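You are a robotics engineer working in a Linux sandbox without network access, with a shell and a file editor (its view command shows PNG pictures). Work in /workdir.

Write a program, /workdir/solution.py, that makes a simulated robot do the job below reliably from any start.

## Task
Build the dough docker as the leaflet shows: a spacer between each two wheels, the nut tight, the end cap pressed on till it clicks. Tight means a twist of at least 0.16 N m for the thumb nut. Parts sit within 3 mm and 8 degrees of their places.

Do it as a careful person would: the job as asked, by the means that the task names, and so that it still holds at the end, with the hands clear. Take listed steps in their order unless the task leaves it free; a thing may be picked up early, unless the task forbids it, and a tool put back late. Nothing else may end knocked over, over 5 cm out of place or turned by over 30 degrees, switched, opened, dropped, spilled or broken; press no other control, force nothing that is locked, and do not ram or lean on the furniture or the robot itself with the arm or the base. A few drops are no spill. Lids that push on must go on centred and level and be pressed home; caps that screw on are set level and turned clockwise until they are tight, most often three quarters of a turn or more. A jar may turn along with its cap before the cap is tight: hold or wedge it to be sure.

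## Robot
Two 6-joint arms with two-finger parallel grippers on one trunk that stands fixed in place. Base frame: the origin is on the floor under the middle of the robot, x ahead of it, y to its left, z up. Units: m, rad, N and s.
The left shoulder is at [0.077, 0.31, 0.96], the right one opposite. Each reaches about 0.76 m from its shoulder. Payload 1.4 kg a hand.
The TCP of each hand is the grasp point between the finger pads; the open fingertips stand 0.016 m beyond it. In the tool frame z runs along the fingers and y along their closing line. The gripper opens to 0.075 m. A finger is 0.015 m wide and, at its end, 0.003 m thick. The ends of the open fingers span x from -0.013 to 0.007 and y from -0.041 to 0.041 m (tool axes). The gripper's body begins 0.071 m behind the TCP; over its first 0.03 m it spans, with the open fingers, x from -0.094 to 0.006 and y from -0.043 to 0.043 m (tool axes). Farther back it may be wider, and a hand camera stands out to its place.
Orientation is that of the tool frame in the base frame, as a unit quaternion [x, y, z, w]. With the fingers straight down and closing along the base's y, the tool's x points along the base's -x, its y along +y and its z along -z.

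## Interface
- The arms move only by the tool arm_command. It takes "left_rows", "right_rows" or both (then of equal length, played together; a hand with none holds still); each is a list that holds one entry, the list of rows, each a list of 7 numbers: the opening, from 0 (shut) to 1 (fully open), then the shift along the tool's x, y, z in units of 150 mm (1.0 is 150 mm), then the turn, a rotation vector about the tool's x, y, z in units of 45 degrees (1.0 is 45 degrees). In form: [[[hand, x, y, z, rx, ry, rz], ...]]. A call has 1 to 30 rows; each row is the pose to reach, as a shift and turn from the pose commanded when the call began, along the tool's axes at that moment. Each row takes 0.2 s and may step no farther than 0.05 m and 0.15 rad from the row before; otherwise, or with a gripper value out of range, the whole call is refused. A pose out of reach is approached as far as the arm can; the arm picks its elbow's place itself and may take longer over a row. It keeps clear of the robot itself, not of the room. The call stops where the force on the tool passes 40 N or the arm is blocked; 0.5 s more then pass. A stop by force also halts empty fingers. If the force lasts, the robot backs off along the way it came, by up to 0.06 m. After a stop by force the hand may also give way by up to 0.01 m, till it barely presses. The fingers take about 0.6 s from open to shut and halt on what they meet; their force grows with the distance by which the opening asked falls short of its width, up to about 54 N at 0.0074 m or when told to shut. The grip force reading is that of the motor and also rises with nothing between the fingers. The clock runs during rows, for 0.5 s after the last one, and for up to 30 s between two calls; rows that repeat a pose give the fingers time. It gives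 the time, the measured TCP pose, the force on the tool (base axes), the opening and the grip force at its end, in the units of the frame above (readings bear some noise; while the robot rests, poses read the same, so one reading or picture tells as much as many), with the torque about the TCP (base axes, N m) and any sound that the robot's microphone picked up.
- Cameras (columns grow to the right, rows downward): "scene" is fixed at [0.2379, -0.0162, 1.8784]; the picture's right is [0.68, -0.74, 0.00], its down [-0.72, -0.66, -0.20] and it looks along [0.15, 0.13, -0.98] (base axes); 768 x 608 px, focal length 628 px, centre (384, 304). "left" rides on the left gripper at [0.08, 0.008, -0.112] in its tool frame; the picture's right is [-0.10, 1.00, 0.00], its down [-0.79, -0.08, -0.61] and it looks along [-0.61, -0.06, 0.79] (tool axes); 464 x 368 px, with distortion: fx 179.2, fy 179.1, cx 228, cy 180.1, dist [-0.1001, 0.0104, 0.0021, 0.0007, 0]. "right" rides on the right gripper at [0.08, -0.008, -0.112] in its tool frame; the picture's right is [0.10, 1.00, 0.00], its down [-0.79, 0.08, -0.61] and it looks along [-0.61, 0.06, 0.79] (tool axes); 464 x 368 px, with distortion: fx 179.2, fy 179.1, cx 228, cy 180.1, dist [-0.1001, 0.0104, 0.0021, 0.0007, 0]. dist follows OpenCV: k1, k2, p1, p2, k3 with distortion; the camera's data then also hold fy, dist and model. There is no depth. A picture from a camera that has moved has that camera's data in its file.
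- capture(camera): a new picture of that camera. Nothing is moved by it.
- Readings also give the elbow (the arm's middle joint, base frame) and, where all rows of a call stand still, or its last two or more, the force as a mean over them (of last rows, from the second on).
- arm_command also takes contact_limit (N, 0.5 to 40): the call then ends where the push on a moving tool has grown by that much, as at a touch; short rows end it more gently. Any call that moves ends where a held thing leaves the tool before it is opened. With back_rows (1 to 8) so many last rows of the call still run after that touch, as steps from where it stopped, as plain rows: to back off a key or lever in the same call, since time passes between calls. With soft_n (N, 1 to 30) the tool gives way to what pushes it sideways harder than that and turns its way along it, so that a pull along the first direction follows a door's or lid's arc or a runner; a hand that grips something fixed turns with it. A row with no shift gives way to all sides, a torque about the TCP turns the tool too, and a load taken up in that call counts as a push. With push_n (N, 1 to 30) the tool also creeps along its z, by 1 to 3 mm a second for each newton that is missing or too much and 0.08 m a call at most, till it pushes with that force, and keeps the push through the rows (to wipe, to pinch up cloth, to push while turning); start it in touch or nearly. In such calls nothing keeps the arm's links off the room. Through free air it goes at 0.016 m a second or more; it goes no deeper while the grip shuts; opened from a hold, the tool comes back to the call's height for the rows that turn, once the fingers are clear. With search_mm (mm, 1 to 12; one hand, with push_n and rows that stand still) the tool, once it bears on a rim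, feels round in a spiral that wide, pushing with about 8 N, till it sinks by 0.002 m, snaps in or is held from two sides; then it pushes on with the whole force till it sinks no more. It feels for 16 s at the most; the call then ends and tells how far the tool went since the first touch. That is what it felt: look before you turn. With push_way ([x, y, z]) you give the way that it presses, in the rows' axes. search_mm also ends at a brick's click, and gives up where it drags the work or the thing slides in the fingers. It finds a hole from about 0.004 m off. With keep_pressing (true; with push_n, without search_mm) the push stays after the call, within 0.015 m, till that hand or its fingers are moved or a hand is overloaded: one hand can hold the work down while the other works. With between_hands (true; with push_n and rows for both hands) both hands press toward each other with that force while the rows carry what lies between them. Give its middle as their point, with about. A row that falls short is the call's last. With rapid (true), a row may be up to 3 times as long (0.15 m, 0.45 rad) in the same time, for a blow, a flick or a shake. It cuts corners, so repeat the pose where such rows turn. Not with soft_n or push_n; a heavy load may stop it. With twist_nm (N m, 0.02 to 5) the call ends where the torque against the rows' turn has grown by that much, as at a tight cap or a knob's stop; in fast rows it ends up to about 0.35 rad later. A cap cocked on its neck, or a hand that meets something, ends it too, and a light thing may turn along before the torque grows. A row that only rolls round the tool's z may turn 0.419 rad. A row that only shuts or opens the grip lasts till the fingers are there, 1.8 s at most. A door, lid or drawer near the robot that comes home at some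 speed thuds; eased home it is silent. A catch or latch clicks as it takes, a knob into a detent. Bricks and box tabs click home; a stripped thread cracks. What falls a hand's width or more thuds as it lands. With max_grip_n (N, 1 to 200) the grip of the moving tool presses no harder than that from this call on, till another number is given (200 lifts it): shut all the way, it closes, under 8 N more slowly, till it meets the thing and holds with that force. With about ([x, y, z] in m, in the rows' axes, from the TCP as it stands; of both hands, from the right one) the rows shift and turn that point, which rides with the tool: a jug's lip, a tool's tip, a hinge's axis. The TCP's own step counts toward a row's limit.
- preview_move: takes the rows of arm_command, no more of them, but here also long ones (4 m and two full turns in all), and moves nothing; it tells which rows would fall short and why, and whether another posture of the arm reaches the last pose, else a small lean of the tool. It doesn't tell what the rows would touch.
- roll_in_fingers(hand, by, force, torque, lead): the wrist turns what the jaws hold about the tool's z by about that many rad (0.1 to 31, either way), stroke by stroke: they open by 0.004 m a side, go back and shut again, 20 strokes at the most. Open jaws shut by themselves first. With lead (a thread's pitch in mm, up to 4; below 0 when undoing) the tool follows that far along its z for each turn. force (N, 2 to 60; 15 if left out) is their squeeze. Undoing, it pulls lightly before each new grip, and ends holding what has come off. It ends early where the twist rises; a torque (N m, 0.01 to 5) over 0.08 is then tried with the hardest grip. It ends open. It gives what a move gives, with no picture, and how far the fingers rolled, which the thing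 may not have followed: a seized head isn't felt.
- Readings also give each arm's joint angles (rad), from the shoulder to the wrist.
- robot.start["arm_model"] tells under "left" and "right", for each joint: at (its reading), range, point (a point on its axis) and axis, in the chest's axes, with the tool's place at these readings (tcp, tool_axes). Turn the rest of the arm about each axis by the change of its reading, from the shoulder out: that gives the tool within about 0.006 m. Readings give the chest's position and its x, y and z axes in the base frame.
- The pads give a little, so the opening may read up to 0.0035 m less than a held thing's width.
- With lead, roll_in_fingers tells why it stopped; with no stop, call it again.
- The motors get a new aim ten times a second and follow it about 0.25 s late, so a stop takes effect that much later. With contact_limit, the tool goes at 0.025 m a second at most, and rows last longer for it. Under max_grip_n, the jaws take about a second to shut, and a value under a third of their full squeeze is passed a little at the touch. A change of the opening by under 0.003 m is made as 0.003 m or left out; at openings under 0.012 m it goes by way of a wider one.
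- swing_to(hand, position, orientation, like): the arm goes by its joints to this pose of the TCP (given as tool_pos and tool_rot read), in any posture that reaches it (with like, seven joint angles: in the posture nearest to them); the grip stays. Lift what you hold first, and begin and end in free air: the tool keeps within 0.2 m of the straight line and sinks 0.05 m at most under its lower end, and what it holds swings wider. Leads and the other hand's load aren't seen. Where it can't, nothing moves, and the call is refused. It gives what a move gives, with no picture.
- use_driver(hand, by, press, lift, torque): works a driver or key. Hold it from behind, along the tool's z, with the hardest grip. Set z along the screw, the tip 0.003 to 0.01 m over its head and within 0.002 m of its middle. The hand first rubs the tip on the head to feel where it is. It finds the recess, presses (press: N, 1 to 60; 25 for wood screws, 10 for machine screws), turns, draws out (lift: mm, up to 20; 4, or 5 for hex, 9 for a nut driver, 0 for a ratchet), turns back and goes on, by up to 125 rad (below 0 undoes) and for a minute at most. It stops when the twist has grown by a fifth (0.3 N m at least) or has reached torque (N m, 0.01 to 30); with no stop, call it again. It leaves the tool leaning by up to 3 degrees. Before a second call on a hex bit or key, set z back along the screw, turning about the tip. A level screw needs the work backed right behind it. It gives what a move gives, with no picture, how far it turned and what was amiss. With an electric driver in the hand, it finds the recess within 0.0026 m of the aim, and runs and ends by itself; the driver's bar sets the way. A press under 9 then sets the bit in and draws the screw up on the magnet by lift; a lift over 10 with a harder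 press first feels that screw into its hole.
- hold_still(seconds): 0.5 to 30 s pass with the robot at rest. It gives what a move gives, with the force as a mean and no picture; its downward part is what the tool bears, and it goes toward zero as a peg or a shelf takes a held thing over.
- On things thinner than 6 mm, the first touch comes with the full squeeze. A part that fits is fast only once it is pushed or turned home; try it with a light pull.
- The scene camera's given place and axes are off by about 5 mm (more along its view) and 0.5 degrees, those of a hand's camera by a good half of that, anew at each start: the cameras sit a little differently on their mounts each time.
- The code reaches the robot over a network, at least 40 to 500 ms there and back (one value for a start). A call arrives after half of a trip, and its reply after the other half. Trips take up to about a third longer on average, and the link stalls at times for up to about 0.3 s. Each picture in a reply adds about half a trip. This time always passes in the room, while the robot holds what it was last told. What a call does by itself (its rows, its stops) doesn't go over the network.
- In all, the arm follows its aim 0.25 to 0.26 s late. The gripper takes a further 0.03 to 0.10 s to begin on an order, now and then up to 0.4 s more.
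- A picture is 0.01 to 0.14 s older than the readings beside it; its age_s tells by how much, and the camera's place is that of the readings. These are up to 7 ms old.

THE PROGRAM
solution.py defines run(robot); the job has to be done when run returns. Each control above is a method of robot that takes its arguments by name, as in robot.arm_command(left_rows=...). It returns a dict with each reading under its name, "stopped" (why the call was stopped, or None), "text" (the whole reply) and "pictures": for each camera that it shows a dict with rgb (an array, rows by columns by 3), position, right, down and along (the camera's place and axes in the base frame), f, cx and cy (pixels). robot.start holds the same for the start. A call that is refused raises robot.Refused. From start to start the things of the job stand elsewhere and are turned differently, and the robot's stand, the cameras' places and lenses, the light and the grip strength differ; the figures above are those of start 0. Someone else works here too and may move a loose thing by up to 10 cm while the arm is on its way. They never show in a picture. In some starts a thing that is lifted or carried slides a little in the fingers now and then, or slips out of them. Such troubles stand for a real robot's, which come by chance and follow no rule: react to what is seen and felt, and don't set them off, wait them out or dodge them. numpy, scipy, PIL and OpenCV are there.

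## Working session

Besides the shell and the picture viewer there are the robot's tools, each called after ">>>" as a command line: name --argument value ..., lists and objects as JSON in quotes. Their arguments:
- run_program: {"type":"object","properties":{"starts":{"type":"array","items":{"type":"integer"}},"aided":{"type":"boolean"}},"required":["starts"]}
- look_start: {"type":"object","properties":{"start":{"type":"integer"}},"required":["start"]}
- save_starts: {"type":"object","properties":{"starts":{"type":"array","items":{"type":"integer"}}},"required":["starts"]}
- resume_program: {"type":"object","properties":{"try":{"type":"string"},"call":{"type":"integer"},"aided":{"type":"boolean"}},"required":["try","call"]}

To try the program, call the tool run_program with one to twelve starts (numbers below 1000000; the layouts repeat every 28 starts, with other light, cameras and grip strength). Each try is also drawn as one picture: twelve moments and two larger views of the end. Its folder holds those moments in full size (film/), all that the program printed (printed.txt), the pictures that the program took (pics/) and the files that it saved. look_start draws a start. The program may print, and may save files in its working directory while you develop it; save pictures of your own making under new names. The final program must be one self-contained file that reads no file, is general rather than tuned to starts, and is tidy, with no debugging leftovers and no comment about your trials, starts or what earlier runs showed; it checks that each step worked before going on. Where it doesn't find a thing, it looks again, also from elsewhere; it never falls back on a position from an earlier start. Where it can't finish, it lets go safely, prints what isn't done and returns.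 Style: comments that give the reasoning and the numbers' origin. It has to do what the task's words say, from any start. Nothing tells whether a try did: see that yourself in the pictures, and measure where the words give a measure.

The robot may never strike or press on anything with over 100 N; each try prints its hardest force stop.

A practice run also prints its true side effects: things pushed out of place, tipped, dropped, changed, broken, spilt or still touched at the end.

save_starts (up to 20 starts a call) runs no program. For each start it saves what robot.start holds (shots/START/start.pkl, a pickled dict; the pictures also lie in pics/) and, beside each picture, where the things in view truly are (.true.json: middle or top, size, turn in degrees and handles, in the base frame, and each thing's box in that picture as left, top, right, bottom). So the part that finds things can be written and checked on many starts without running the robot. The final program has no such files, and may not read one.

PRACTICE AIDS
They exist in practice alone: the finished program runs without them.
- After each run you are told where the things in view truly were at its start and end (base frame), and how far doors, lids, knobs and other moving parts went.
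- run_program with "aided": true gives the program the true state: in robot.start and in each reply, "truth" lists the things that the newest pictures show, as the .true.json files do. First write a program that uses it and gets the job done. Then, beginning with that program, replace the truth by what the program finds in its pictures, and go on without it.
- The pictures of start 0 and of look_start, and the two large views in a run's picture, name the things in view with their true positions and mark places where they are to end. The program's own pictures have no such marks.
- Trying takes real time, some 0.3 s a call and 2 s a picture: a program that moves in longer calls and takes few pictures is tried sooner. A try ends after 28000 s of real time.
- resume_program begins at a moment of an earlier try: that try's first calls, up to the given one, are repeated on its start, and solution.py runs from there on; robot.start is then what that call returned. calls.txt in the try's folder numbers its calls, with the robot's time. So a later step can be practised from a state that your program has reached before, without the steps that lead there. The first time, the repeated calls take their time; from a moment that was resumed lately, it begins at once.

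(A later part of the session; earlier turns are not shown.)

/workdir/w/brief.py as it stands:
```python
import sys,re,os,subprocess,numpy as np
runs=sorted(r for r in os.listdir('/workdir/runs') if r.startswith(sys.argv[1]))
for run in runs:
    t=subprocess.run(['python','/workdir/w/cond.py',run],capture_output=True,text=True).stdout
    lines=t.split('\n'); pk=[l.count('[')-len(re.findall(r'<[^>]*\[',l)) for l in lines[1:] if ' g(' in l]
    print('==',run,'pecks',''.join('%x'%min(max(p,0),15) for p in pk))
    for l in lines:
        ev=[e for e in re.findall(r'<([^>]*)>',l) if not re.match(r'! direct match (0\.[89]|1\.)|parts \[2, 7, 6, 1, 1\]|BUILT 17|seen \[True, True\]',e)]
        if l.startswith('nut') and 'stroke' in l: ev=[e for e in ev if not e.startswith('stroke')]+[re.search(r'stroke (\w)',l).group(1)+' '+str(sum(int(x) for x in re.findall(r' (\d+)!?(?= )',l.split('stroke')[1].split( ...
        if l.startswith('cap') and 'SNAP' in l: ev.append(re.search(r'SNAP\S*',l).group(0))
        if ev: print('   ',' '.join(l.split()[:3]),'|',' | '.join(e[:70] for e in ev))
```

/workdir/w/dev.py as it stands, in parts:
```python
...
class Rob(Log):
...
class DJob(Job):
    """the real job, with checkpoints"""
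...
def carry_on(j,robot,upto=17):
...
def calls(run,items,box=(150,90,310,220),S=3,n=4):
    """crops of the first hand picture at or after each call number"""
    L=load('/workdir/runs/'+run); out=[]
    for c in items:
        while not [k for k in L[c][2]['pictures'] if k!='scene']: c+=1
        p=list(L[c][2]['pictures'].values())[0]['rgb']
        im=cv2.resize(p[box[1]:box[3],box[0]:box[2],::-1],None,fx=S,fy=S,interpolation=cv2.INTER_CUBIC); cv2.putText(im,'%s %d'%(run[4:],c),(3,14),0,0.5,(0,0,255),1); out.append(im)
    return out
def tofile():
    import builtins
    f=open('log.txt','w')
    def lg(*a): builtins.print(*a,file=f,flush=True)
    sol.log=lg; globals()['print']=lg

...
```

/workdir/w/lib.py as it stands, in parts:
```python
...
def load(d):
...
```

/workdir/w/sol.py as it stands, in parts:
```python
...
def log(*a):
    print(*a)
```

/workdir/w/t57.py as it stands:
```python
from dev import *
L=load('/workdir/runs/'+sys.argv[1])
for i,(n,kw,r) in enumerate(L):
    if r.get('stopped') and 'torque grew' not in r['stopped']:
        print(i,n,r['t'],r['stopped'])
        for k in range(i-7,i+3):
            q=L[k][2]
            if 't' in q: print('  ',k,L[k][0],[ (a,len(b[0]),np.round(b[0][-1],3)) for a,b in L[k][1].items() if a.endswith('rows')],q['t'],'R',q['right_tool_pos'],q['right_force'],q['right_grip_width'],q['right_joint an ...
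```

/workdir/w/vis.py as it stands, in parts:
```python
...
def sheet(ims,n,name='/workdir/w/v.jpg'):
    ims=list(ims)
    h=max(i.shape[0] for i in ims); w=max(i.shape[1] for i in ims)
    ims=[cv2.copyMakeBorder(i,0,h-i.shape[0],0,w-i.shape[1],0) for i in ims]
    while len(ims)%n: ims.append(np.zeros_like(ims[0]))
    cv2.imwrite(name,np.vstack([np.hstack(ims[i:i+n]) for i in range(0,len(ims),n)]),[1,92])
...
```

```bash
cd /workdir/w; cat > ../solution.py <<'E'
import sys; sys.path.insert(0,'/workdir/w')
from dev import *
def run(robot):
    tofile()
    carry_on(DJob(Rob(robot)),robot)
E
python3 -c "
import random; random.seed(5)
lay=list(range(28)); random.shuffle(lay)
for k in range(3): print([28*random.randrange(100,35000)+l for l in (lay*2)[k*12:k*12+12]],(lay*2)[k*12:k*12+12])"; cp -r src src_031
```

```text
[295656, 134816, 257445, 819058, 235294, 245457, 6075, 12569, 387140, 398205, 307158, 308286] [4, 24, 13, 2, 10, 9, 27, 25, 12, 17, 26, 6]
[533667, 578358, 367773, 378563, 336145, 364057, 705999, 551082, 42364, 665576, 764168, 307350] [15, 18, 21, 3, 5, 1, 7, 14, 0, 16, 20, 22]
[270155, 486915, 122312, 611763, 555776, 9012, 622845, 123930, 571574, 654873, 564451, 884993] [11, 23, 8, 19, 4, 24, 13, 2, 10, 9, 27, 25]
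```

>>> run_program --starts '[295656,134816,257445,819058,235294,245457,6075,12569,387140,398205,307158,308286]'

```text
start 295656: the program ran to its end; ended at 885 s after 492 calls; force stops 1, the hardest at 40 N; side effects: none; picture: runs/031_start295656/film.png
truly, at the start (base frame, m): brass bush middle [0.376, 0.029, 0.744], turned 170.0 degrees; pin wheel middle [0.643, 0.226, 0.744], turned -79.0 degrees; blue spacer middle [0.61, -0.009, 0.744], turned -25.0 degrees; pin wheel middle [0.554, 0.26, 0.744], turned -39.0 degrees; blue spacer middle [0.507, -0.064, 0.744], turned 115.0 degrees; pin wheel middle [0.582, 0.117, 0.744], turned -9.0 degrees; blue spacer middle [0.491, 0.0, 0.744], turned 0.0 degrees; pin wheel middle [0.465, 0.259, 0.744], turned -2.0 degrees; blue spacer middle [0.502, -0.137, 0.744], turned 18.0 degrees; pin wheel middle [0.489, 0.138, 0.744], turned 16.0 degrees; blue spacer middle [0.426, 0.014, 0.744], turned 22.0 degrees; pin wheel middle [0.373, 0.264, 0.744], turned 36.0 degrees; blue spacer middle [0.393, -0.093, 0.744], turned 35.0 degrees; pin wheel middle [0.372, 0.153, 0.744], turned 75.0 degrees; brass bush middle [0.57, -0.184, 0.744], turned -1.0 degrees; thumb nut middle [0.588, -0.077, 0.746], turned 8.0 degrees
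truly, at the end (base frame, m): brass bush middle [0.519, 0.049, 0.884], turned 165.0 degrees; pin wheel middle [0.52, 0.049, 0.858], turned -101.0 degrees; blue spacer middle [0.519, 0.049, 0.867], turned -52.0 degrees; pin wheel middle [0.52, 0.048, 0.841], turned -65.0 degrees; blue spacer middle [0.52, 0.049, 0.833], turned 124.0 degrees; pin wheel middle [0.519, 0.049, 0.875], turned 43.0 degrees; blue spacer middle [0.519, 0.049, 0.85], turned -24.0 degrees; pin wheel middle [0.52, 0.049, 0.808], turned -27.0 degrees; pin wheel middle [0.519, 0.049, 0.825], turned 10.0 degrees; pin wheel middle [0.52, 0.048, 0.774], turned 3.0 degrees; pin wheel middle [0.519, 0.049, 0.791], turned 77.0 degrees; thumb nut middle [0.52, 0.049, 0.895], turned 22.0 degrees; red end cap middle [0.52, 0.049, 0.911], turned -30.0 degrees; pink box right lid wing middle [0.376, 0.561, 0.741], turned to 0.0 degrees (shut 90.0, open 0.0); cooling rack middle [0.59, -0.48, 0.879], turned -90.0 degrees; pink box lid flap middle [0.468, 0.467, 0.741], turned to 0.0 degrees (shut 90.0, open 0.0)
truly, parts that move: pink box right lid wing turns from 90 (shut) to 0 (open) degrees: 0 at the start, 0 to 0 on the way, 0 at the end; pink box lid flap turns from 90 (shut) to 0 (open) degrees: 0 at the start, 0 to 0 on the way, 0 at the end

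start 134816: the program ran to its end; ended at 776 s after 385 calls; force stops 0; side effects: none; picture: runs/031_start134816/film.png
truly, at the start (base frame, m): brass bush middle [0.488, -0.049, 0.744], turned 58.0 degrees; pin wheel middle [0.604, 0.068, 0.744], turned -57.0 degrees; blue spacer middle [0.471, -0.21, 0.744], turned -52.0 degrees; pin wheel middle [0.567, 0.218, 0.744], turned -65.0 degrees; blue spacer middle [0.406, -0.004, 0.744], turned -62.0 degrees; pin wheel middle [0.512, 0.121, 0.744], turned -10.0 degrees; blue spacer middle [0.401, -0.163, 0.744], turned -53.0 degrees; pin wheel middle [0.455, 0.238, 0.744], turned -10.0 degrees; blue spacer middle [0.406, -0.086, 0.744], turned 35.0 degrees; pin wheel middle [0.423, 0.114, 0.744], turned 26.0 degrees; blue spacer middle [0.467, -0.113, 0.744], turned 9.0 degrees; pin wheel middle [0.346, 0.265, 0.744], turned 44.0 degrees; blue spacer middle [0.37, -0.216, 0.744], turned 82.0 degrees; pin wheel middle [0.32, 0.125, 0.744], turned 74.0 degrees; brass bush middle [0.529, -0.124, 0.744], turned -37.0 degrees; thumb nut middle [0.666, -0.093, 0.746], turned 10.0 degrees
truly, at the end (base frame, m): brass bush middle [0.469, -0.002, 0.884], turned 20.0 degrees; pin wheel middle [0.469, -0.002, 0.875], turned -31.0 degrees; blue spacer middle [0.47, -0.001, 0.833], turned -29.0 degrees; pin wheel middle [0.47, -0.001, 0.858], turned -108.0 degrees; blue spacer middle [0.469, -0.002, 0.867], turned -40.0 degrees; pin wheel middle [0.469, -0.002, 0.842], turned -36.0 degrees; blue spacer middle [0.469, -0.002, 0.8], turned -39.0 degrees; pin wheel middle [0.469, -0.002, 0.791], turned -35.0 degrees; blue spacer middle [0.469, -0.001, 0.816], turned 40.0 degrees; pin wheel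 middle [0.47, -0.001, 0.825], turned 0.0 degrees; blue spacer middle [0.469, -0.002, 0.85], turned 16.0 degrees; pin wheel middle [0.469, -0.002, 0.808], turned 6.0 degrees; blue spacer middle [0.47, -0.001, 0.783], turned 109.0 degrees; pin wheel middle [0.469, -0.001, 0.774], turned 73.0 degrees; thumb nut middle [0.469, -0.001, 0.895], turned 6.0 degrees; red end cap middle [0.469, -0.001, 0.911], turned -74.0 degrees

start 257445: the program ran to its end; ended at 881 s after 403 calls; force stops 0; side effects: none; picture: runs/031_start257445/film.png
truly, at the start (base frame, m): brass bush middle [0.291, -0.196, 0.744], turned -102.0 degrees; pin wheel middle [0.59, 0.107, 0.744], turned -96.0 degrees; blue spacer middle [0.542, -0.21, 0.744], turned -42.0 degrees; pin wheel middle [0.539, 0.204, 0.744], turned -53.0 degrees; blue spacer middle [0.48, -0.135, 0.744], turned -46.0 degrees; pin wheel middle [0.5, 0.094, 0.744], turned -24.0 degrees; blue spacer middle [0.408, -0.202, 0.744], turned -12.0 degrees; pin wheel middle [0.435, 0.224, 0.744], turned -20.0 degrees; blue spacer middle [0.443, -0.059, 0.744], turned -59.0 degrees; pin wheel middle [0.413, 0.098, 0.744], turned 15.0 degrees; blue spacer middle [0.466, -0.238, 0.744], turned 82.0 degrees; pin wheel middle [0.347, 0.199, 0.744], turned 9.0 degrees; blue spacer middle [0.334, -0.073, 0.744], turned 57.0 degrees; pin wheel middle [0.368, 0.003, 0.744], turned 88.0 degrees; brass bush middle [0.527, -0.132, 0.744], turned -127.0 degrees; thumb nut middle [0.567, -0.076, 0.746], turned -23.0 degrees
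truly, at the end (base frame, m): brass bush middle [0.475, -0.002, 0.884], turned -75.0 degrees; pin wheel middle [0.475, -0.002, 0.875], turned -108.0 degrees; pin wheel middle [0.475, -0.002, 0.858], turned -73.0 degrees; pin wheel middle [0.475, -0.002, 0.842], turned -33.0 degrees; pin wheel middle [0.475, -0.002, 0.791], turned -38.0 degrees; blue spacer middle [0.475, -0.002, 0.85], turned -73.0 degrees; pin wheel middle [0.475, -0.002, 0.808], turned 4.0 degrees; blue spacer middle [0.475, -0.002, 0.867], turned 98.0 degrees; pin wheel middle [0.474, -0.002, 0.774], turned 4.0 degrees; blue spacer middle [0.475, -0.002, 0.833], turned 43.0 degrees; pin wheel middle [0.475, -0.002, 0.825], turned 76.0 degrees; thumb nut middle [0.475, -0.002, 0.895], turned -8.0 degrees; red end cap middle [0.475, -0.002, 0.911], turned 58.0 degrees; cooling rack middle [0.54, -0.53, 0.879], turned -90.0 degrees; pink box right lid wing middle [0.326, 0.511, 0.741], turned to 0.0 degrees (shut 90.0, open 0.0); pink box lid middle [0.418, 0.514, 0.741], turned to 0.0 degrees (shut 90.0, open 0.0)
truly, parts that move: pink box lid flap turns from 90 (shut) to 0 (open) degrees: 0 at the start, 0 to 0 on the way, 0 at the end; pink box right lid wing turns from 90 (shut) to 0 (open) degrees: 0 at the start, 0 to 0 on the way, 0 at the end; pink box lid turns from 90 (shut) to 0 (open) degrees: 0 at the start, 0 to 0 on the way, 0 at the end

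start 819058: the program ran to its end; ended at 862 s after 407 calls; force stops 0; side effects: none; picture: runs/031_start819058/film.png
truly, at the start (base frame, m): brass bush middle [0.614, -0.178, 0.744], turned 80.0 degrees; pin wheel middle [0.603, 0.126, 0.744], turned -76.0 degrees; blue spacer middle [0.559, -0.002, 0.744], turned -94.0 degrees; pin wheel middle [0.536, 0.253, 0.744], turned -51.0 degrees; blue spacer middle [0.538, -0.13, 0.744], turned -12.0 degrees; pin wheel middle [0.51, 0.148, 0.744], turned -26.0 degrees; blue spacer middle [0.455, -0.143, 0.744], turned -46.0 degrees; pin wheel middle [0.441, 0.318, 0.744], turned 4.0 degrees; blue spacer middle [0.391, -0.02, 0.744], turned -17.0 degrees; pin wheel middle [0.411, 0.122, 0.744], turned 8.0 degrees; blue spacer middle [0.322, -0.111, 0.744], turned 36.0 degrees; pin wheel middle [0.327, 0.255, 0.744], turned 28.0 degrees; blue spacer middle [0.309, 0.036, 0.744], turned 19.0 degrees; pin wheel middle [0.314, 0.131, 0.744], turned 58.0 degrees; brass bush middle [0.54, -0.054, 0.744], turned 37.0 degrees; thumb nut middle [0.655, -0.049, 0.746], turned -32.0 degrees
truly, at the end (base frame, m): brass bush middle [0.473, 0.049, 0.884], turned 115.0 degrees; pin wheel middle [0.473, 0.049, 0.875], turned -66.0 degrees; blue spacer middle [0.473, 0.049, 0.867], turned -144.0 degrees; pin wheel middle [0.473, 0.049, 0.858], turned -67.0 degrees; pin wheel middle [0.473, 0.049, 0.842], turned -32.0 degrees; pin wheel middle [0.473, 0.049, 0.774], turned -26.0 degrees; pin wheel middle [0.473, 0.049, 0.791], turned -3.0 degrees; pin wheel middle [0.473, 0.049, 0.808], turned 5.0 degrees; pin wheel middle [0.473, 0.05, 0.825], turned 68.0 degrees; thumb nut middle [0.473,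 0.049, 0.895], turned -13.0 degrees; red end cap middle [0.473, 0.049, 0.911], turned -4.0 degrees; cooling rack middle [0.54, -0.48, 0.879], turned -90.0 degrees; pink box right lid wing middle [0.326, 0.561, 0.741], turned to 0.0 degrees (shut 90.0, open 0.0); pink box lid flap middle [0.418, 0.467, 0.741], turned to 0.0 degrees (shut 90.0, open 0.0); pink box lid middle [0.418, 0.564, 0.741], turned to 0.0 degrees (shut 90.0, open 0.0); pink box right back ear middle [0.316, 0.667, 0.741], turned to 0.0 degrees (shut 90.0, open 0.0)
truly, parts that move: pink box right lid wing turns from 90 (shut) to 0 (open) degrees: 0 at the start, 0 to 0 on the way, 0 at the end; pink box lid flap turns from 90 (shut) to 0 (open) degrees: 0 at the start, 0 to 0 on the way, 0 at the end; pink box lid turns from 90 (shut) to 0 (open) degrees: 0 at the start, 0 to 0 on the way, 0 at the end; pink box right back ear turns from 90 (shut) to 0 (open) degrees: 0 at the start, 0 to 0 on the way, 0 at the end

start 235294: the program ran to its end; ended at 811 s after 390 calls; force stops 0; side effects: none; picture: runs/031_start235294/film.png
truly, at the start (base frame, m): brass bush middle [0.361, -0.23, 0.744], turned 95.0 degrees; pin wheel middle [0.587, 0.082, 0.744], turned -60.0 degrees; blue spacer middle [0.581, -0.225, 0.744], turned -80.0 degrees; pin wheel middle [0.594, 0.213, 0.744], turned -31.0 degrees; blue spacer middle [0.504, -0.152, 0.744], turned -123.0 degrees; pin wheel middle [0.5, 0.094, 0.744], turned -24.0 degrees; blue spacer middle [0.437, -0.214, 0.744], turned -25.0 degrees; pin wheel middle [0.424, 0.252, 0.744], turned -24.0 degrees; blue spacer middle [0.39, -0.104, 0.744], turned -8.0 degrees; pin wheel middle [0.415, 0.119, 0.744],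 turned 20.0 degrees; blue spacer middle [0.466, -0.052, 0.744], turned -133.0 degrees; pin wheel middle [0.316, 0.205, 0.744], turned 35.0 degrees; blue spacer middle [0.293, -0.089, 0.744], turned 29.0 degrees; pin wheel middle [0.318, 0.012, 0.744], turned 77.0 degrees; brass bush middle [0.423, 0.01, 0.744], turned -16.0 degrees; thumb nut middle [0.535, -0.058, 0.746], turned -23.0 degrees
truly, at the end (base frame, m): pin wheel middle [0.472, 0.0, 0.875], turned -38.0 degrees; blue spacer middle [0.472, 0.0, 0.85], turned -42.0 degrees; pin wheel middle [0.472, 0.0, 0.858], turned -74.0 degrees; blue spacer middle [0.472, 0.0, 0.833], turned -105.0 degrees; pin wheel middle [0.472, 0.0, 0.842], turned -42.0 degrees; blue spacer middle [0.472, 0.0, 0.816], turned -4.0 degrees; pin wheel middle [0.471, 0.0, 0.808], turned -40.0 degrees; pin wheel middle [0.472, 0.0, 0.825], turned -1.0 degrees; blue spacer middle [0.471, 0.0, 0.867], turned 169.0 degrees; pin wheel middle [0.471, 0.0, 0.791], turned 37.0 degrees; pin wheel middle [0.471, 0.0, 0.774], turned 70.0 degrees; brass bush middle [0.472, 0.0, 0.884], turned -38.0 degrees; thumb nut middle [0.472, 0.0, 0.895], turned -64.0 degrees; red end cap middle [0.472, 0.0, 0.911], turned 4.0 degrees; cooling rack middle [0.54, -0.53, 0.879], turned -90.0 degrees; doughnut middle [0.602, 0.454, 0.753], turned -86.0 degrees

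start 245457: the program ran to its end; ended at 730 s after 387 calls; force stops 0; side effects: none; picture: runs/031_start245457/film.png
truly, at the start (base frame, m): brass bush middle [0.525, 0.057, 0.744], turned 160.0 degrees; pin wheel middle [0.583, 0.275, 0.744], turned -93.0 degrees; blue spacer middle [0.485, -0.049, 0.744], turned -27.0 degrees; pin wheel middle [0.502, 0.361, 0.744], turned -54.0 degrees; blue spacer middle [0.546, 0.006, 0.744], turned -27.0 degrees; pin wheel middle [0.397, 0.148, 0.744], turned -21.0 degrees; blue spacer middle [0.45, 0.048, 0.744], turned -20.0 degrees; pin wheel middle [0.415, 0.359, 0.744], turned -2.0 degrees; blue spacer middle [0.417, -0.017, 0.744], turned 5.0 degrees; pin wheel middle [0.486, 0.248, 0.744], turned 12.0 degrees; blue spacer middle [0.323, -0.004, 0.744], turned 68.0 degrees; pin wheel middle [0.323, 0.367, 0.744], turned 48.0 degrees; blue spacer middle [0.316, 0.067, 0.744], turned 19.0 degrees; pin wheel middle [0.345, 0.257, 0.744], turned 49.0 degrees; brass bush middle [0.576, -0.045, 0.744], turned 108.0 degrees; thumb nut middle [0.59, 0.092, 0.746], turned -18.0 degrees
truly, at the end (base frame, m): pin wheel middle [0.473, 0.148, 0.875], turned -126.0 degrees; pin wheel middle [0.473, 0.148, 0.842], turned -91.0 degrees; blue spacer middle [0.473, 0.148, 0.867], turned -13.0 degrees; pin wheel middle [0.473, 0.148, 0.791], turned -21.0 degrees; pin wheel middle [0.473, 0.149, 0.825], turned -20.0 degrees; pin wheel middle [0.473, 0.148, 0.858], turned 17.0 degrees; pin wheel middle [0.473, 0.148, 0.774], turned 15.0 degrees; pin wheel middle [0.473, 0.148, 0.808], turned 50.0 degrees; brass bush middle [0.473, 0.148, 0.884], turned 133.0 degrees; thumb nut middle [0.473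, 0.148, 0.895], turned -41.0 degrees; red end cap middle [0.473, 0.148, 0.911], turned 69.0 degrees; cooling rack middle [0.54, -0.38, 0.879], turned -90.0 degrees; pink box lid flap middle [0.418, 0.567, 0.741], turned to 0.0 degrees (shut 90.0, open 0.0); pink box right lid wing middle [0.326, 0.661, 0.741], turned to 0.0 degrees (shut 90.0, open 0.0); pink box lid middle [0.418, 0.664, 0.741], turned to 0.0 degrees (shut 90.0, open 0.0); pink box left lid wing middle [0.51, 0.661, 0.741], turned to 0.0 degrees (shut 90.0, open 0.0)
truly, parts that move: pink box lid flap turns from 90 (shut) to 0 (open) degrees: 0 at the start, 0 to 0 on the way, 0 at the end; pink box right lid wing turns from 90 (shut) to 0 (open) degrees: 0 at the start, 0 to 0 on the way, 0 at the end; pink box lid turns from 90 (shut) to 0 (open) degrees: 0 at the start, 0 to 0 on the way, 0 at the end; pink box left lid wing turns from 90 (shut) to 0 (open) degrees: 0 at the start, 0 to 0 on the way, 0 at the end

start 6075: the program ran to its end; ended at 760 s after 402 calls; force stops 0; side effects: none; picture: runs/031_start6075/film.png
truly, at the start (base frame, m): brass bush middle [0.334, -0.256, 0.744], turned -56.0 degrees; pin wheel middle [0.591, 0.078, 0.744], turned -97.0 degrees; blue spacer middle [0.574, -0.163, 0.744], turned -59.0 degrees; pin wheel middle [0.521, 0.183, 0.744], turned -48.0 degrees; blue spacer middle [0.504, -0.174, 0.744], turned -165.0 degrees; pin wheel middle [0.505, 0.05, 0.744], turned -25.0 degrees; blue spacer middle [0.466, -0.248, 0.744], turned 12.0 degrees; pin wheel middle [0.432, 0.224, 0.744], turned 0.0 degrees; blue spacer middle [0.457, -0.167, 0.744], turned 7.0 degrees; pin wheel middle [0.415, 0.069, 0.744], turned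 20.0 degrees; blue spacer middle [0.337, -0.207, 0.744], turned 52.0 degrees; pin wheel middle [0.332, 0.164, 0.744], turned 21.0 degrees; blue spacer middle [0.37, -0.144, 0.744], turned 43.0 degrees; pin wheel middle [0.357, -0.059, 0.744], turned -139.0 degrees; brass bush middle [0.416, -0.27, 0.744], turned -81.0 degrees; thumb nut middle [0.465, -0.108, 0.746], turned -7.0 degrees
truly, at the end (base frame, m): pin wheel middle [0.469, -0.052, 0.875], turned -111.0 degrees; blue spacer middle [0.469, -0.052, 0.867], turned -39.0 degrees; pin wheel middle [0.469, -0.051, 0.825], turned -80.0 degrees; pin wheel middle [0.469, -0.052, 0.842], turned -40.0 degrees; pin wheel middle [0.469, -0.052, 0.808], turned -40.0 degrees; pin wheel middle [0.469, -0.052, 0.858], turned -3.0 degrees; pin wheel middle [0.469, -0.052, 0.774], turned -6.0 degrees; pin wheel middle [0.469, -0.051, 0.791], turned -157.0 degrees; brass bush middle [0.469, -0.052, 0.884], turned -54.0 degrees; thumb nut middle [0.469, -0.052, 0.895], turned -49.0 degrees; red end cap middle [0.469, -0.052, 0.911], turned 44.0 degrees; pink box right lid wing middle [0.326, 0.461, 0.741], turned to 0.0 degrees (shut 90.0, open 0.0); cooling rack middle [0.54, -0.58, 0.879], turned -90.0 degrees; pink box lid middle [0.418, 0.464, 0.741], turned to 0.0 degrees (shut 90.0, open 0.0); pink box lid flap middle [0.418, 0.367, 0.741], turned to 0.0 degrees (shut 90.0, open 0.0); pink box left lid wing middle [0.51, 0.461, 0.741], turned to 0.0 degrees (shut 90.0, open 0.0)
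truly, parts that move: pink box right lid wing turns from 90 (shut) to 0 (open) degrees: 0 at the start, 0 to 0 on the way, 0 at the end; pink box lid turns from 90 (shut) to 0 (open) degrees: 0 at the start, 0 to 0 on the way, 0 at the end; pink box lid flap turns from 90 (shut) to 0 (open) degrees: 0 at the start, 0 to 0 on the way, 0 at the end; pink box left lid wing turns from 90 (shut) to 0 (open) degrees: 0 at the start, 0 to 0 on the way, 0 at the end

start 12569: the program ran to its end; ended at 848 s after 472 calls; force stops 0; side effects: none; picture: runs/031_start12569/film.png
truly, at the start (base frame, m): brass bush middle [0.527, -0.056, 0.744], turned -114.0 degrees; pin wheel middle [0.598, 0.144, 0.744], turned -85.0 degrees; blue spacer middle [0.507, -0.152, 0.744], turned -72.0 degrees; pin wheel middle [0.513, 0.214, 0.744], turned -49.0 degrees; blue spacer middle [0.5, -0.102, 0.744], turned -54.0 degrees; pin wheel middle [0.514, 0.113, 0.744], turned -14.0 degrees; blue spacer middle [0.436, -0.222, 0.744], turned 13.0 degrees; pin wheel middle [0.421, 0.214, 0.744], turned -5.0 degrees; blue spacer middle [0.424, -0.149, 0.744], turned -3.0 degrees; pin wheel middle [0.419, 0.11, 0.744], turned 0.0 degrees; blue spacer middle [0.305, -0.165, 0.744], turned -3.0 degrees; pin wheel middle [0.415, 0.303, 0.744], turned 39.0 degrees; blue spacer middle [0.306, -0.109, 0.744], turned 30.0 degrees; pin wheel middle [0.4, 0.013, 0.744], turned 85.0 degrees; brass bush middle [0.317, 0.0, 0.744], turned 149.0 degrees; thumb nut middle [0.601, -0.084, 0.746], turned -30.0 degrees
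truly, at the end (base frame, m): pin wheel middle [0.475, -0.002, 0.858], turned -111.0 degrees; pin wheel middle [0.474, -0.002, 0.825], turned -71.0 degrees; pin wheel middle [0.475, -0.002, 0.842], turned -35.0 degrees; blue spacer middle [0.475, -0.002, 0.85], turned 87.0 degrees; pin wheel middle [0.475, -0.002, 0.791], turned -38.0 degrees; pin wheel middle [0.475, -0.001, 0.808], turned -1.0 degrees; blue spacer middle [0.475, -0.002, 0.867], turned 48.0 degrees; pin wheel middle [0.475, -0.001, 0.774], turned 0.0 degrees; pin wheel middle [0.475, -0.002, 0.875], turned 73.0 degrees; thumb nut middle [0.474, -0.002, 0.895], turned -14.0 degrees; red end cap middle [0.475, -0.002, 0.911], turned -17.0 degrees; pink box right lid wing middle [0.326, 0.511, 0.741], turned to 0.0 degrees (shut 90.0, open 0.0); cooling rack middle [0.54, -0.53, 0.879], turned -90.0 degrees; pink box lid middle [0.418, 0.514, 0.741], turned to 0.0 degrees (shut 90.0, open 0.0); pink box lid flap middle [0.418, 0.417, 0.741], turned to 0.0 degrees (shut 90.0, open 0.0); pink box back wall middle [0.418, 0.616, 0.741], turned to -0.0 degrees (shut 90.0, open 0.0)
truly, parts that move: pink box right lid wing turns from 90 (shut) to 0 (open) degrees: 0 at the start, 0 to 0 on the way, 0 at the end; pink box lid turns from 90 (shut) to 0 (open) degrees: 0 at the start, 0 to 0 on the way, 0 at the end; pink box lid flap turns from 90 (shut) to 0 (open) degrees: 0 at the start, 0 to 0 on the way, 0 at the end; pink box back wall turns from 90 (shut) to 0 (open) degrees: -0 at the start, -0 to -0 on the way, -0 at the end

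start 387140: the program ran to its end; ended at 806 s after 395 calls; force stops 0; side effects: none; picture: runs/031_start387140/film.png
truly, at the start (base frame, m): brass bush middle [0.42, 0.062, 0.744], turned -153.0 degrees; pin wheel middle [0.609, 0.16, 0.744], turned -67.0 degrees; blue spacer middle [0.493, -0.145, 0.744], turned -23.0 degrees; pin wheel middle [0.539, 0.285, 0.744], turned -43.0 degrees; blue spacer middle [0.453, 0.0, 0.744], turned 7.0 degrees; pin wheel middle [0.524, 0.166, 0.744], turned -3.0 degrees; blue spacer middle [0.422, -0.14, 0.744], turned -33.0 degrees; pin wheel middle [0.438, 0.281, 0.744], turned 4.0 degrees; blue spacer middle [0.533, -0.001, 0.744], turned 10.0 degrees; pin wheel middle [0.442, 0.171, 0.744], turned 1.0 degrees; blue spacer middle [0.341, 0.011, 0.744], turned 52.0 degrees; pin wheel middle [0.335, 0.283, 0.744], turned 67.0 degrees; blue spacer middle [0.333, -0.103, 0.744], turned 30.0 degrees; pin wheel middle [0.33, 0.093, 0.744], turned 31.0 degrees; brass bush middle [0.422, -0.187, 0.744], turned 12.0 degrees; thumb nut middle [0.52, -0.054, 0.746], turned -17.0 degrees
truly, at the end (base frame, m): pin wheel middle [0.469, 0.048, 0.875], turned -99.0 degrees; blue spacer middle [0.469, 0.048, 0.833], turned -4.0 degrees; pin wheel middle [0.47, 0.049, 0.825], turned -67.0 degrees; blue spacer middle [0.469, 0.048, 0.867], turned -29.0 degrees; pin wheel middle [0.469, 0.048, 0.858], turned -28.0 degrees; pin wheel middle [0.47, 0.048, 0.808], turned -27.0 degrees; blue spacer middle [0.469, 0.048, 0.85], turned -38.0 degrees; pin wheel middle [0.469, 0.048, 0.842], turned 9.0 degrees; pin wheel middle [0.47, 0.048, 0.774], turned 50.0 degrees; pin wheel middle [0.47, 0.049, 0.791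], turned 45.0 degrees; brass bush middle [0.469, 0.048, 0.884], turned 43.0 degrees; thumb nut middle [0.469, 0.048, 0.895], turned -4.0 degrees; red end cap middle [0.469, 0.048, 0.911], turned -53.0 degrees; cooling rack middle [0.54, -0.48, 0.879], turned -90.0 degrees; pink box right lid wing middle [0.326, 0.561, 0.741], turned to 0.0 degrees (shut 90.0, open 0.0); pink box lid flap middle [0.418, 0.467, 0.741], turned to 0.0 degrees (shut 90.0, open 0.0)
truly, parts that move: pink box right lid wing turns from 90 (shut) to 0 (open) degrees: 0 at the start, 0 to 0 on the way, 0 at the end; pink box lid flap turns from 90 (shut) to 0 (open) degrees: 0 at the start, 0 to 0 on the way, 0 at the end

start 398205: the program ran to its end; ended at 862 s after 492 calls; force stops 0; side effects: none; picture: runs/031_start398205/film.png
truly, at the start (base frame, m): brass bush middle [0.558, -0.01, 0.744], turned 6.0 degrees; pin wheel middle [0.642, 0.213, 0.744], turned -61.0 degrees; blue spacer middle [0.516, -0.105, 0.744], turned -19.0 degrees; pin wheel middle [0.55, 0.234, 0.744], turned -46.0 degrees; blue spacer middle [0.462, 0.008, 0.744], turned -60.0 degrees; pin wheel middle [0.55, 0.144, 0.744], turned -24.0 degrees; blue spacer middle [0.513, -0.187, 0.744], turned -3.0 degrees; pin wheel middle [0.548, 0.34, 0.744], turned 9.0 degrees; blue spacer middle [0.462, -0.075, 0.744], turned -18.0 degrees; pin wheel middle [0.465, 0.169, 0.744], turned 20.0 degrees; blue spacer middle [0.455, -0.135, 0.744], turned 16.0 degrees; pin wheel middle [0.436, 0.319, 0.744], turned 27.0 degrees; blue spacer middle [0.342, -0.016, 0.744], turned 48.0 degrees; pin wheel middle [0.378, 0.103, 0.744], turned 50.0 degrees; brass bush middle [0.431, -0.181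, 0.744], turned -23.0 degrees; thumb nut middle [0.669, -0.012, 0.746], turned 30.0 degrees
truly, at the end (base frame, m): brass bush middle [0.52, 0.049, 0.884], turned -31.0 degrees; pin wheel middle [0.52, 0.049, 0.875], turned -61.0 degrees; blue spacer middle [0.52, 0.049, 0.833], turned -6.0 degrees; pin wheel middle [0.52, 0.049, 0.842], turned -63.0 degrees; blue spacer middle [0.52, 0.049, 0.85], turned -57.0 degrees; pin wheel middle [0.52, 0.049, 0.825], turned -26.0 degrees; blue spacer middle [0.52, 0.049, 0.867], turned 19.0 degrees; pin wheel middle [0.52, 0.049, 0.858], turned -26.0 degrees; pin wheel middle [0.52, 0.049, 0.791], turned 10.0 degrees; pin wheel middle [0.52, 0.049, 0.808], turned 9.0 degrees; pin wheel middle [0.52, 0.049, 0.774], turned 45.0 degrees; thumb nut middle [0.52, 0.049, 0.895], turned 28.0 degrees; red end cap middle [0.52, 0.049, 0.911], turned -27.0 degrees; pink box lid flap middle [0.468, 0.467, 0.741], turned to 0.0 degrees (shut 90.0, open 0.0); cooling rack middle [0.59, -0.48, 0.879], turned -90.0 degrees; doughnut middle [0.652, 0.504, 0.753], turned -86.0 degrees
truly, parts that move: pink box lid flap turns from 90 (shut) to 0 (open) degrees: 0 at the start, 0 to 0 on the way, 0 at the end

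start 307158: the program ran to its end; ended at 894 s after 440 calls; force stops 0; side effects: none; picture: runs/031_start307158/film.png
truly, at the start (base frame, m): pin wheel middle [0.596, 0.115, 0.744], turned -86.0 degrees; blue spacer middle [0.53, -0.109, 0.744], turned -51.0 degrees; pin wheel middle [0.535, 0.221, 0.744], turned -37.0 degrees; blue spacer middle [0.371, -0.007, 0.744], turned -29.0 degrees; pin wheel middle [0.495, 0.12, 0.744], turned -8.0 degrees; blue spacer middle [0.456, -0.159, 0.744], turned -45.0 degrees; pin wheel middle [0.424, 0.212, 0.744], turned -16.0 degrees; blue spacer middle [0.522, -0.193, 0.744], turned 122.0 degrees; pin wheel middle [0.415, 0.119, 0.744], turned 20.0 degrees; blue spacer middle [0.448, -0.084, 0.744], turned 42.0 degrees; pin wheel middle [0.325, 0.21, 0.744], turned 36.0 degrees; blue spacer middle [0.331, -0.143, 0.744], turned 45.0 degrees; pin wheel middle [0.31, 0.093, 0.744], turned 65.0 degrees; brass bush middle [0.341, -0.204, 0.744], turned 46.0 degrees; thumb nut middle [0.582, -0.108, 0.746], turned 8.0 degrees; red end cap middle [0.583, -0.06, 0.747], turned -32.0 degrees
truly, at the end (base frame, m): pin wheel middle [0.475, 0.0, 0.875], turned -107.0 degrees; blue spacer middle [0.475, 0.0, 0.867], turned -29.0 degrees; pin wheel middle [0.475, 0.0, 0.842], turned -79.0 degrees; blue spacer middle [0.475, 0.0, 0.816], turned -28.0 degrees; pin wheel middle [0.475, 0.0, 0.858], turned -38.0 degrees; pin wheel middle [0.475, 0.0, 0.791], turned -37.0 degrees; blue spacer middle [0.475, 0.0, 0.85], turned 142.0 degrees; pin wheel middle [0.475, 0.0, 0.825], turned 20.0 degrees; blue spacer middle [0.475, 0.0, 0.833], turned 49.0 degrees; pin wheel middle [0.475, 0.0, 0.808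], turned 35.0 degrees; pin wheel middle [0.475, 0.0, 0.774], turned 70.0 degrees; cooling rack middle [0.54, -0.53, 0.879], turned -90.0 degrees; doughnut middle [0.602, 0.454, 0.753], turned -86.0 degrees

start 308286: the program ran to its end; ended at 801 s after 416 calls; force stops 0; side effects: none; picture: runs/031_start308286/film.png
truly, at the start (base frame, m): brass bush middle [0.725, 0.009, 0.744], turned 22.0 degrees; pin wheel middle [0.608, 0.28, 0.744], turned -84.0 degrees; blue spacer middle [0.509, 0.035, 0.744], turned -36.0 degrees; pin wheel middle [0.507, 0.304, 0.744], turned -76.0 degrees; blue spacer middle [0.418, 0.116, 0.744], turned 74.0 degrees; pin wheel middle [0.554, 0.176, 0.744], turned -23.0 degrees; blue spacer middle [0.424, -0.073, 0.744], turned 8.0 degrees; pin wheel middle [0.424, 0.307, 0.744], turned -8.0 degrees; blue spacer middle [0.519, -0.066, 0.744], turned 41.0 degrees; pin wheel middle [0.435, 0.208, 0.744], turned 10.0 degrees; blue spacer middle [0.348, 0.072, 0.744], turned 44.0 degrees; pin wheel middle [0.336, 0.349, 0.744], turned 22.0 degrees; blue spacer middle [0.296, -0.008, 0.744], turned 55.0 degrees; pin wheel middle [0.32, 0.218, 0.744], turned 41.0 degrees; brass bush middle [0.399, 0.045, 0.744], turned 179.0 degrees; thumb nut middle [0.627, -0.029, 0.746], turned 10.0 degrees
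truly, at the end (base frame, m): brass bush middle [0.473, 0.098, 0.884], turned 39.0 degrees; pin wheel middle [0.473, 0.098, 0.858], turned -97.0 degrees; pin wheel middle [0.473, 0.098, 0.842], turned -100.0 degrees; pin wheel middle [0.473, 0.098, 0.875], turned 9.0 degrees; pin wheel middle [0.473, 0.098, 0.774], turned -27.0 degrees; pin wheel middle [0.473, 0.098, 0.825], turned 11.0 degrees; pin wheel middle [0.473, 0.098, 0.791], turned -25.0 degrees; pin wheel middle [0.473, 0.098, 0.808], turned 46.0 degrees; thumb nut middle [0.473, 0.098, 0.895], turned 29.0 degrees; red end cap middle [0.473, 0.098, 0.911], turned 14.0 degrees; cooling rack middle [0.54, -0.43, 0.879], turned -90.0 degrees; pink box lid flap middle [0.418, 0.517, 0.741], turned to 0.0 degrees (shut 90.0, open 0.0); pink box right lid wing middle [0.326, 0.611, 0.741], turned to 0.0 degrees (shut 90.0, open 0.0); pink box lid middle [0.418, 0.614, 0.741], turned to 0.0 degrees (shut 90.0, open 0.0); pink box left lid wing middle [0.51, 0.611, 0.741], turned to 0.0 degrees (shut 90.0, open 0.0); pink box right back ear middle [0.316, 0.717, 0.741], turned to 0.0 degrees (shut 90.0, open 0.0)
truly, parts that move: pink box lid flap turns from 90 (shut) to 0 (open) degrees: 0 at the start, 0 to 0 on the way, 0 at the end; pink box right lid wing turns from 90 (shut) to 0 (open) degrees: 0 at the start, 0 to 0 on the way, 0 at the end; pink box lid turns from 90 (shut) to 0 (open) degrees: 0 at the start, 0 to 0 on the way, 0 at the end; pink box left lid wing turns from 90 (shut) to 0 (open) degrees: 0 at the start, 0 to 0 on the way, 0 at the end; pink box right back ear turns from 90 (shut) to 0 (open) degrees: 0 at the start, 0 to 0 on the way, 0 at the end
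```

```bash
cd /workdir/w; python3 brief.py 031 | cut -c1-300; python3 t57.py 031_start295656 | cut -c1-260
```

```text
== 031_start12569 pecks 211111a11111111121
    spacer r p35 | ! gone
    nut r p35 | r 2162 107! 7!
    cap r p52 | SNAP6.8
== 031_start134816 pecks 11111111111111111
    wheel l p35 | ! gone
    nut r p40 | l 2170 124! 6!
    cap r p44 | SNAP7.7
== 031_start235294 pecks 11111111111111111
    wheel l p35 | ! gone
    nut r p44 | r 2162 108! 6!
    cap r p40 | SNAP6.
== 031_start245457 pecks 11112111111111111
    nut r p52 | ! verdicts [None] | l 2167 81! 6!
    cap r p40 | SNAP6.
== 031_start257445 pecks 12111111111111111
    wheel l p35 | ! let go thud
    spacer r p35 | ! gone
    nut r p40 | l 2167 108! 19!
    cap r p44 | SNAP8.7
== 031_start295656 pecks 11113111313152111
    bush l p35 | ! gone
    nut r p35 | l 2163 110! 5!
    cap r p47 | SNAP5.9
== 031_start307158 pecks 13113111111111211
    nut r p35 | r 2159 105! 6!
    cap r p47 | SNAP9.3
== 031_start308286 pecks 11111111211117114
    spacer r p35 | ! gone
    wheel l p40 | ! no plan bush [array([0.72, 0.01, 0.74])] | drag bush [0.72 0.01 0.74] right [ 37.5  119.73  51.04] [-0.03 -0.02   | drag down [-0.27  0.68 -0.78] [1.1 0.2 1.4] | drag end [2.96 3.87 0.29] [ 4.1  2.  -1.3]
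    nut r p35 | l 2166 5! 3!
    cap r p35 | SNAP8.8
== 031_start387140 pecks 11111111111121121
    spacer r p35 | ! let go thud
    nut r p35 | l 2147 126! 5!
    cap r p35 | SNAP6.8
== 031_start398205 pecks 2111111121111a211
    bush l p35 | ! let go thud
    wheel l p35 | ! let go thud
    spacer r p35 | ! let go thud
    wheel l p35 | ! gone
    nut r p52 | l 2156 32! 5!
    cap r p35 | SNAP5.7
== 031_start6075 pecks 11111111122111111
    nut r p47 | r 2171 137! 18!
    cap r p35 | SNAP10.4
== 031_start819058 pecks 11111111111111151
    nut r p40 | l 2176 7! 9!
    cap r p44 | SNAP7.6
140 arm_command 239.6 stopped in row 1 (left hand): the force on the tool passed its limit at 40 N (the readings are from after the stop); the commanded pose is now the measured one
   133 arm_command [('left_rows', 5, array([ 0.  ,  0.07,  0.  ,  0.12,  0.  , -0.  , -0.  ]))] 229.7 R [0.3153, -0.4721, 1.0009] [0.5, 0.4, 0.1] 0.0357 [-0.595, 0.072, 0.0, 1.656, 1.161, 1.583, 0.059]
   134 arm_command [('left_rows', 2, array([0.48, 0.  , 0.  , 0.  , 0.  , 0.  , 0.  ]))] 230.9 R [0.3152, -0.4721, 1.0009] [1.6, -1.1, 0.4] 0.0357 [-0.595, 0.072, 0.0, 1.656, 1.161, 1.583, 0.059]
   135 arm_command [('left_rows', 3, array([ 0.48, -0.19, -0.  , -0.26, -0.  ,  0.  ,  0.  ]))] 232.2 R [0.3152, -0.4721, 1.0009] [0.4, 0.2, -0.4] 0.0357 [-0.595, 0.072, 0.0, 1.656, 1.161, 1.583, 0.059]
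   137 arm_command [('left_rows', 14, array([ 0.88,  1.45,  1.1 ,  0.39, -0.33,  0.02, -0.47]))] 236.1 R [0.3152, -0.4721, 1.0009] [1.3, -0.7, 0.5] 0.0357 [-0.595, 0.072, 0.0, 1.656, 1.161, 1.583, 0.059]
   139 arm_command [('left_rows', 5, array([ 0.88,  0.07,  0.01,  0.09, -0.01, -0.  , -0.01]))] 238.0 R [0.3152, -0.4721, 1.0009] [0.7, -0.2, -1.3] 0.0357 [-0.595, 0.072, 0.0, 1.656, 1.161, 1.583, 0.059]
   140 arm_command [('left_rows', 2, array([0., 0., 0., 0., 0., 0., 0.]))] 239.6 R [0.3153, -0.4721, 1.0008] [0.1, 0.7, -0.7] 0.0357 [-0.595, 0.072, 0.0, 1.656, 1.161, 1.583, 0.059]
   142 arm_command [('left_rows', 3, array([ 0.  , -0.06,  0.01, -0.12, -0.01,  0.02, -0.01]))] 241.2 R [0.3152, -0.4721, 1.0009] [0.4, -0.1, -0.6] 0.0357 [-0.595, 0.072, 0.0, 1.656, 1.161, 1.583, 0.059]
```

View /workdir/runs/031_start307158/film.png

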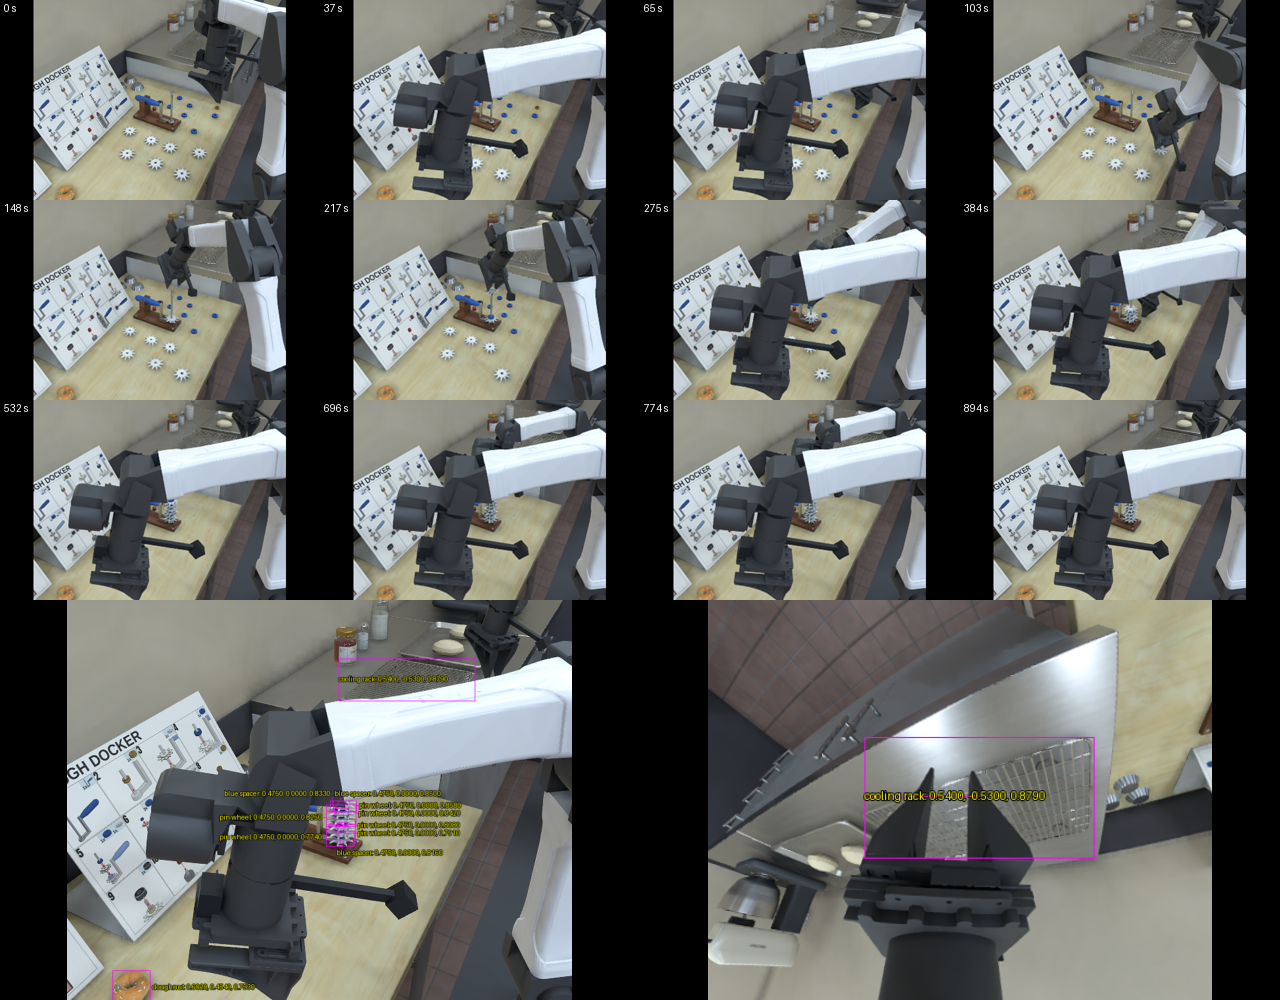

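```bash
cd /workdir/w; python3 cond.py 031_start12569 | sed -n '8,9p' | cut -c1-900; python3 cond.py 031_start398205 | sed -n '15p' | cut -c1-900; python3 cond.py 031_start308286 | sed -n '15p' | cut -c1-700; python3 cond.py 031_start295656 | sed -n '6,7p;15p' | cut -c1-600; python3 cond.py 031_start819058 | sed -n '17p' | cut -c1-600; cat > t62.py <<'E'
from dev import *
ims=[]
def seq(run,level,idx):
    L=load('/workdir/runs/'+run)
    ck=[0]+[int(l.split()[-1]) for l in open('/workdir/runs/%s/log.txt'%run) if l.startswith('CK s')]
    a,b=ck[level],ck[level+1]
    g=[i for i in range(a,b) if L[i][1].get('max_grip_n')==45][0]
    c=[i for i in range(g,b) if L[i][0]=='capture']
    return calls(run,[c[min(k,len(c)-1)] for k in idx],box=(185,95,285,185),S=3)
if __name__=='__main__':
    ims+=seq('031_start12569',7,(0,1,3,6,10))+seq('031_start398205',14,(0,1,3,6,10))+seq('031_start308286',14,(0,1,3,6,8))+seq('031_start819058',16,(0,1,2,3,4))[:4]
    L=load('/workdir/runs/031_start307158'); c=[i for i in range(1,len(L)) if L[i][0]=='capture'][-1]
    ims+=calls('031_start307158',[c],box=(185,60,285,150),S=3)
    sheet(ims,5)
E
python3 t62.py
```

```text
wheel l p35 t177 g(2 1 -0).[-2.65,0.6|2] s0 l-1 v1.00/0.02 #135
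spacer r p35 t209 d g(2 1 1)...[-2.9,0.6|9]...[-2.9,0.9|8].[-3.5,1.2|9].[-2,1.5|9].[-0.5,0.6|8]...[-5,0.6|8].[-4.7,-0.6|9].[-0.5,1.8|9]..[-5.9,1.2|8].[-1.4,-1.2|9]
spacer l p47 t419 g(1 -0 -0).[-4.04,0.6|1] s3 l1 v0.99 #257
spacer r p47 t312 g(0 0 0).[-3.62,0.6|-1] s0 l-1 v0.98 #232
wheel l p35 t137 g(1 -0 1)..[-2.98,0.6|4] s2 l2 v1.00/0.00 #112
spacer l p35 t201 d g(-0 0 0).[-2.9,0.6|5]..[-2.3,0.3|6].[-1.4,0.3|4] s8 v0.98 #136
spacer r p44 t447 g(-0 1 -0).[-3.95,0.6|8].[-3.35,0.3|8]..[-4.55,0.3|8].[-5.15,0|8].[-2.15,1.5|1] s3 l2 v0.99 #317
nut r p40 t528 g(3 -1 -1)...[-0.95,0.6|8].[-0.95,0.3|8].[-0.35,0.6|9].[0.85,0.6|9].[-3.05,0.6|0] s5 v0.89 #298 <stroke left 29.999999999999996 19 t 498.6> 144 144 144 144 144 144 144 144 144 144 144 144 144 144 144 7! 9! <seen [True, True]> v0.91 #381
```

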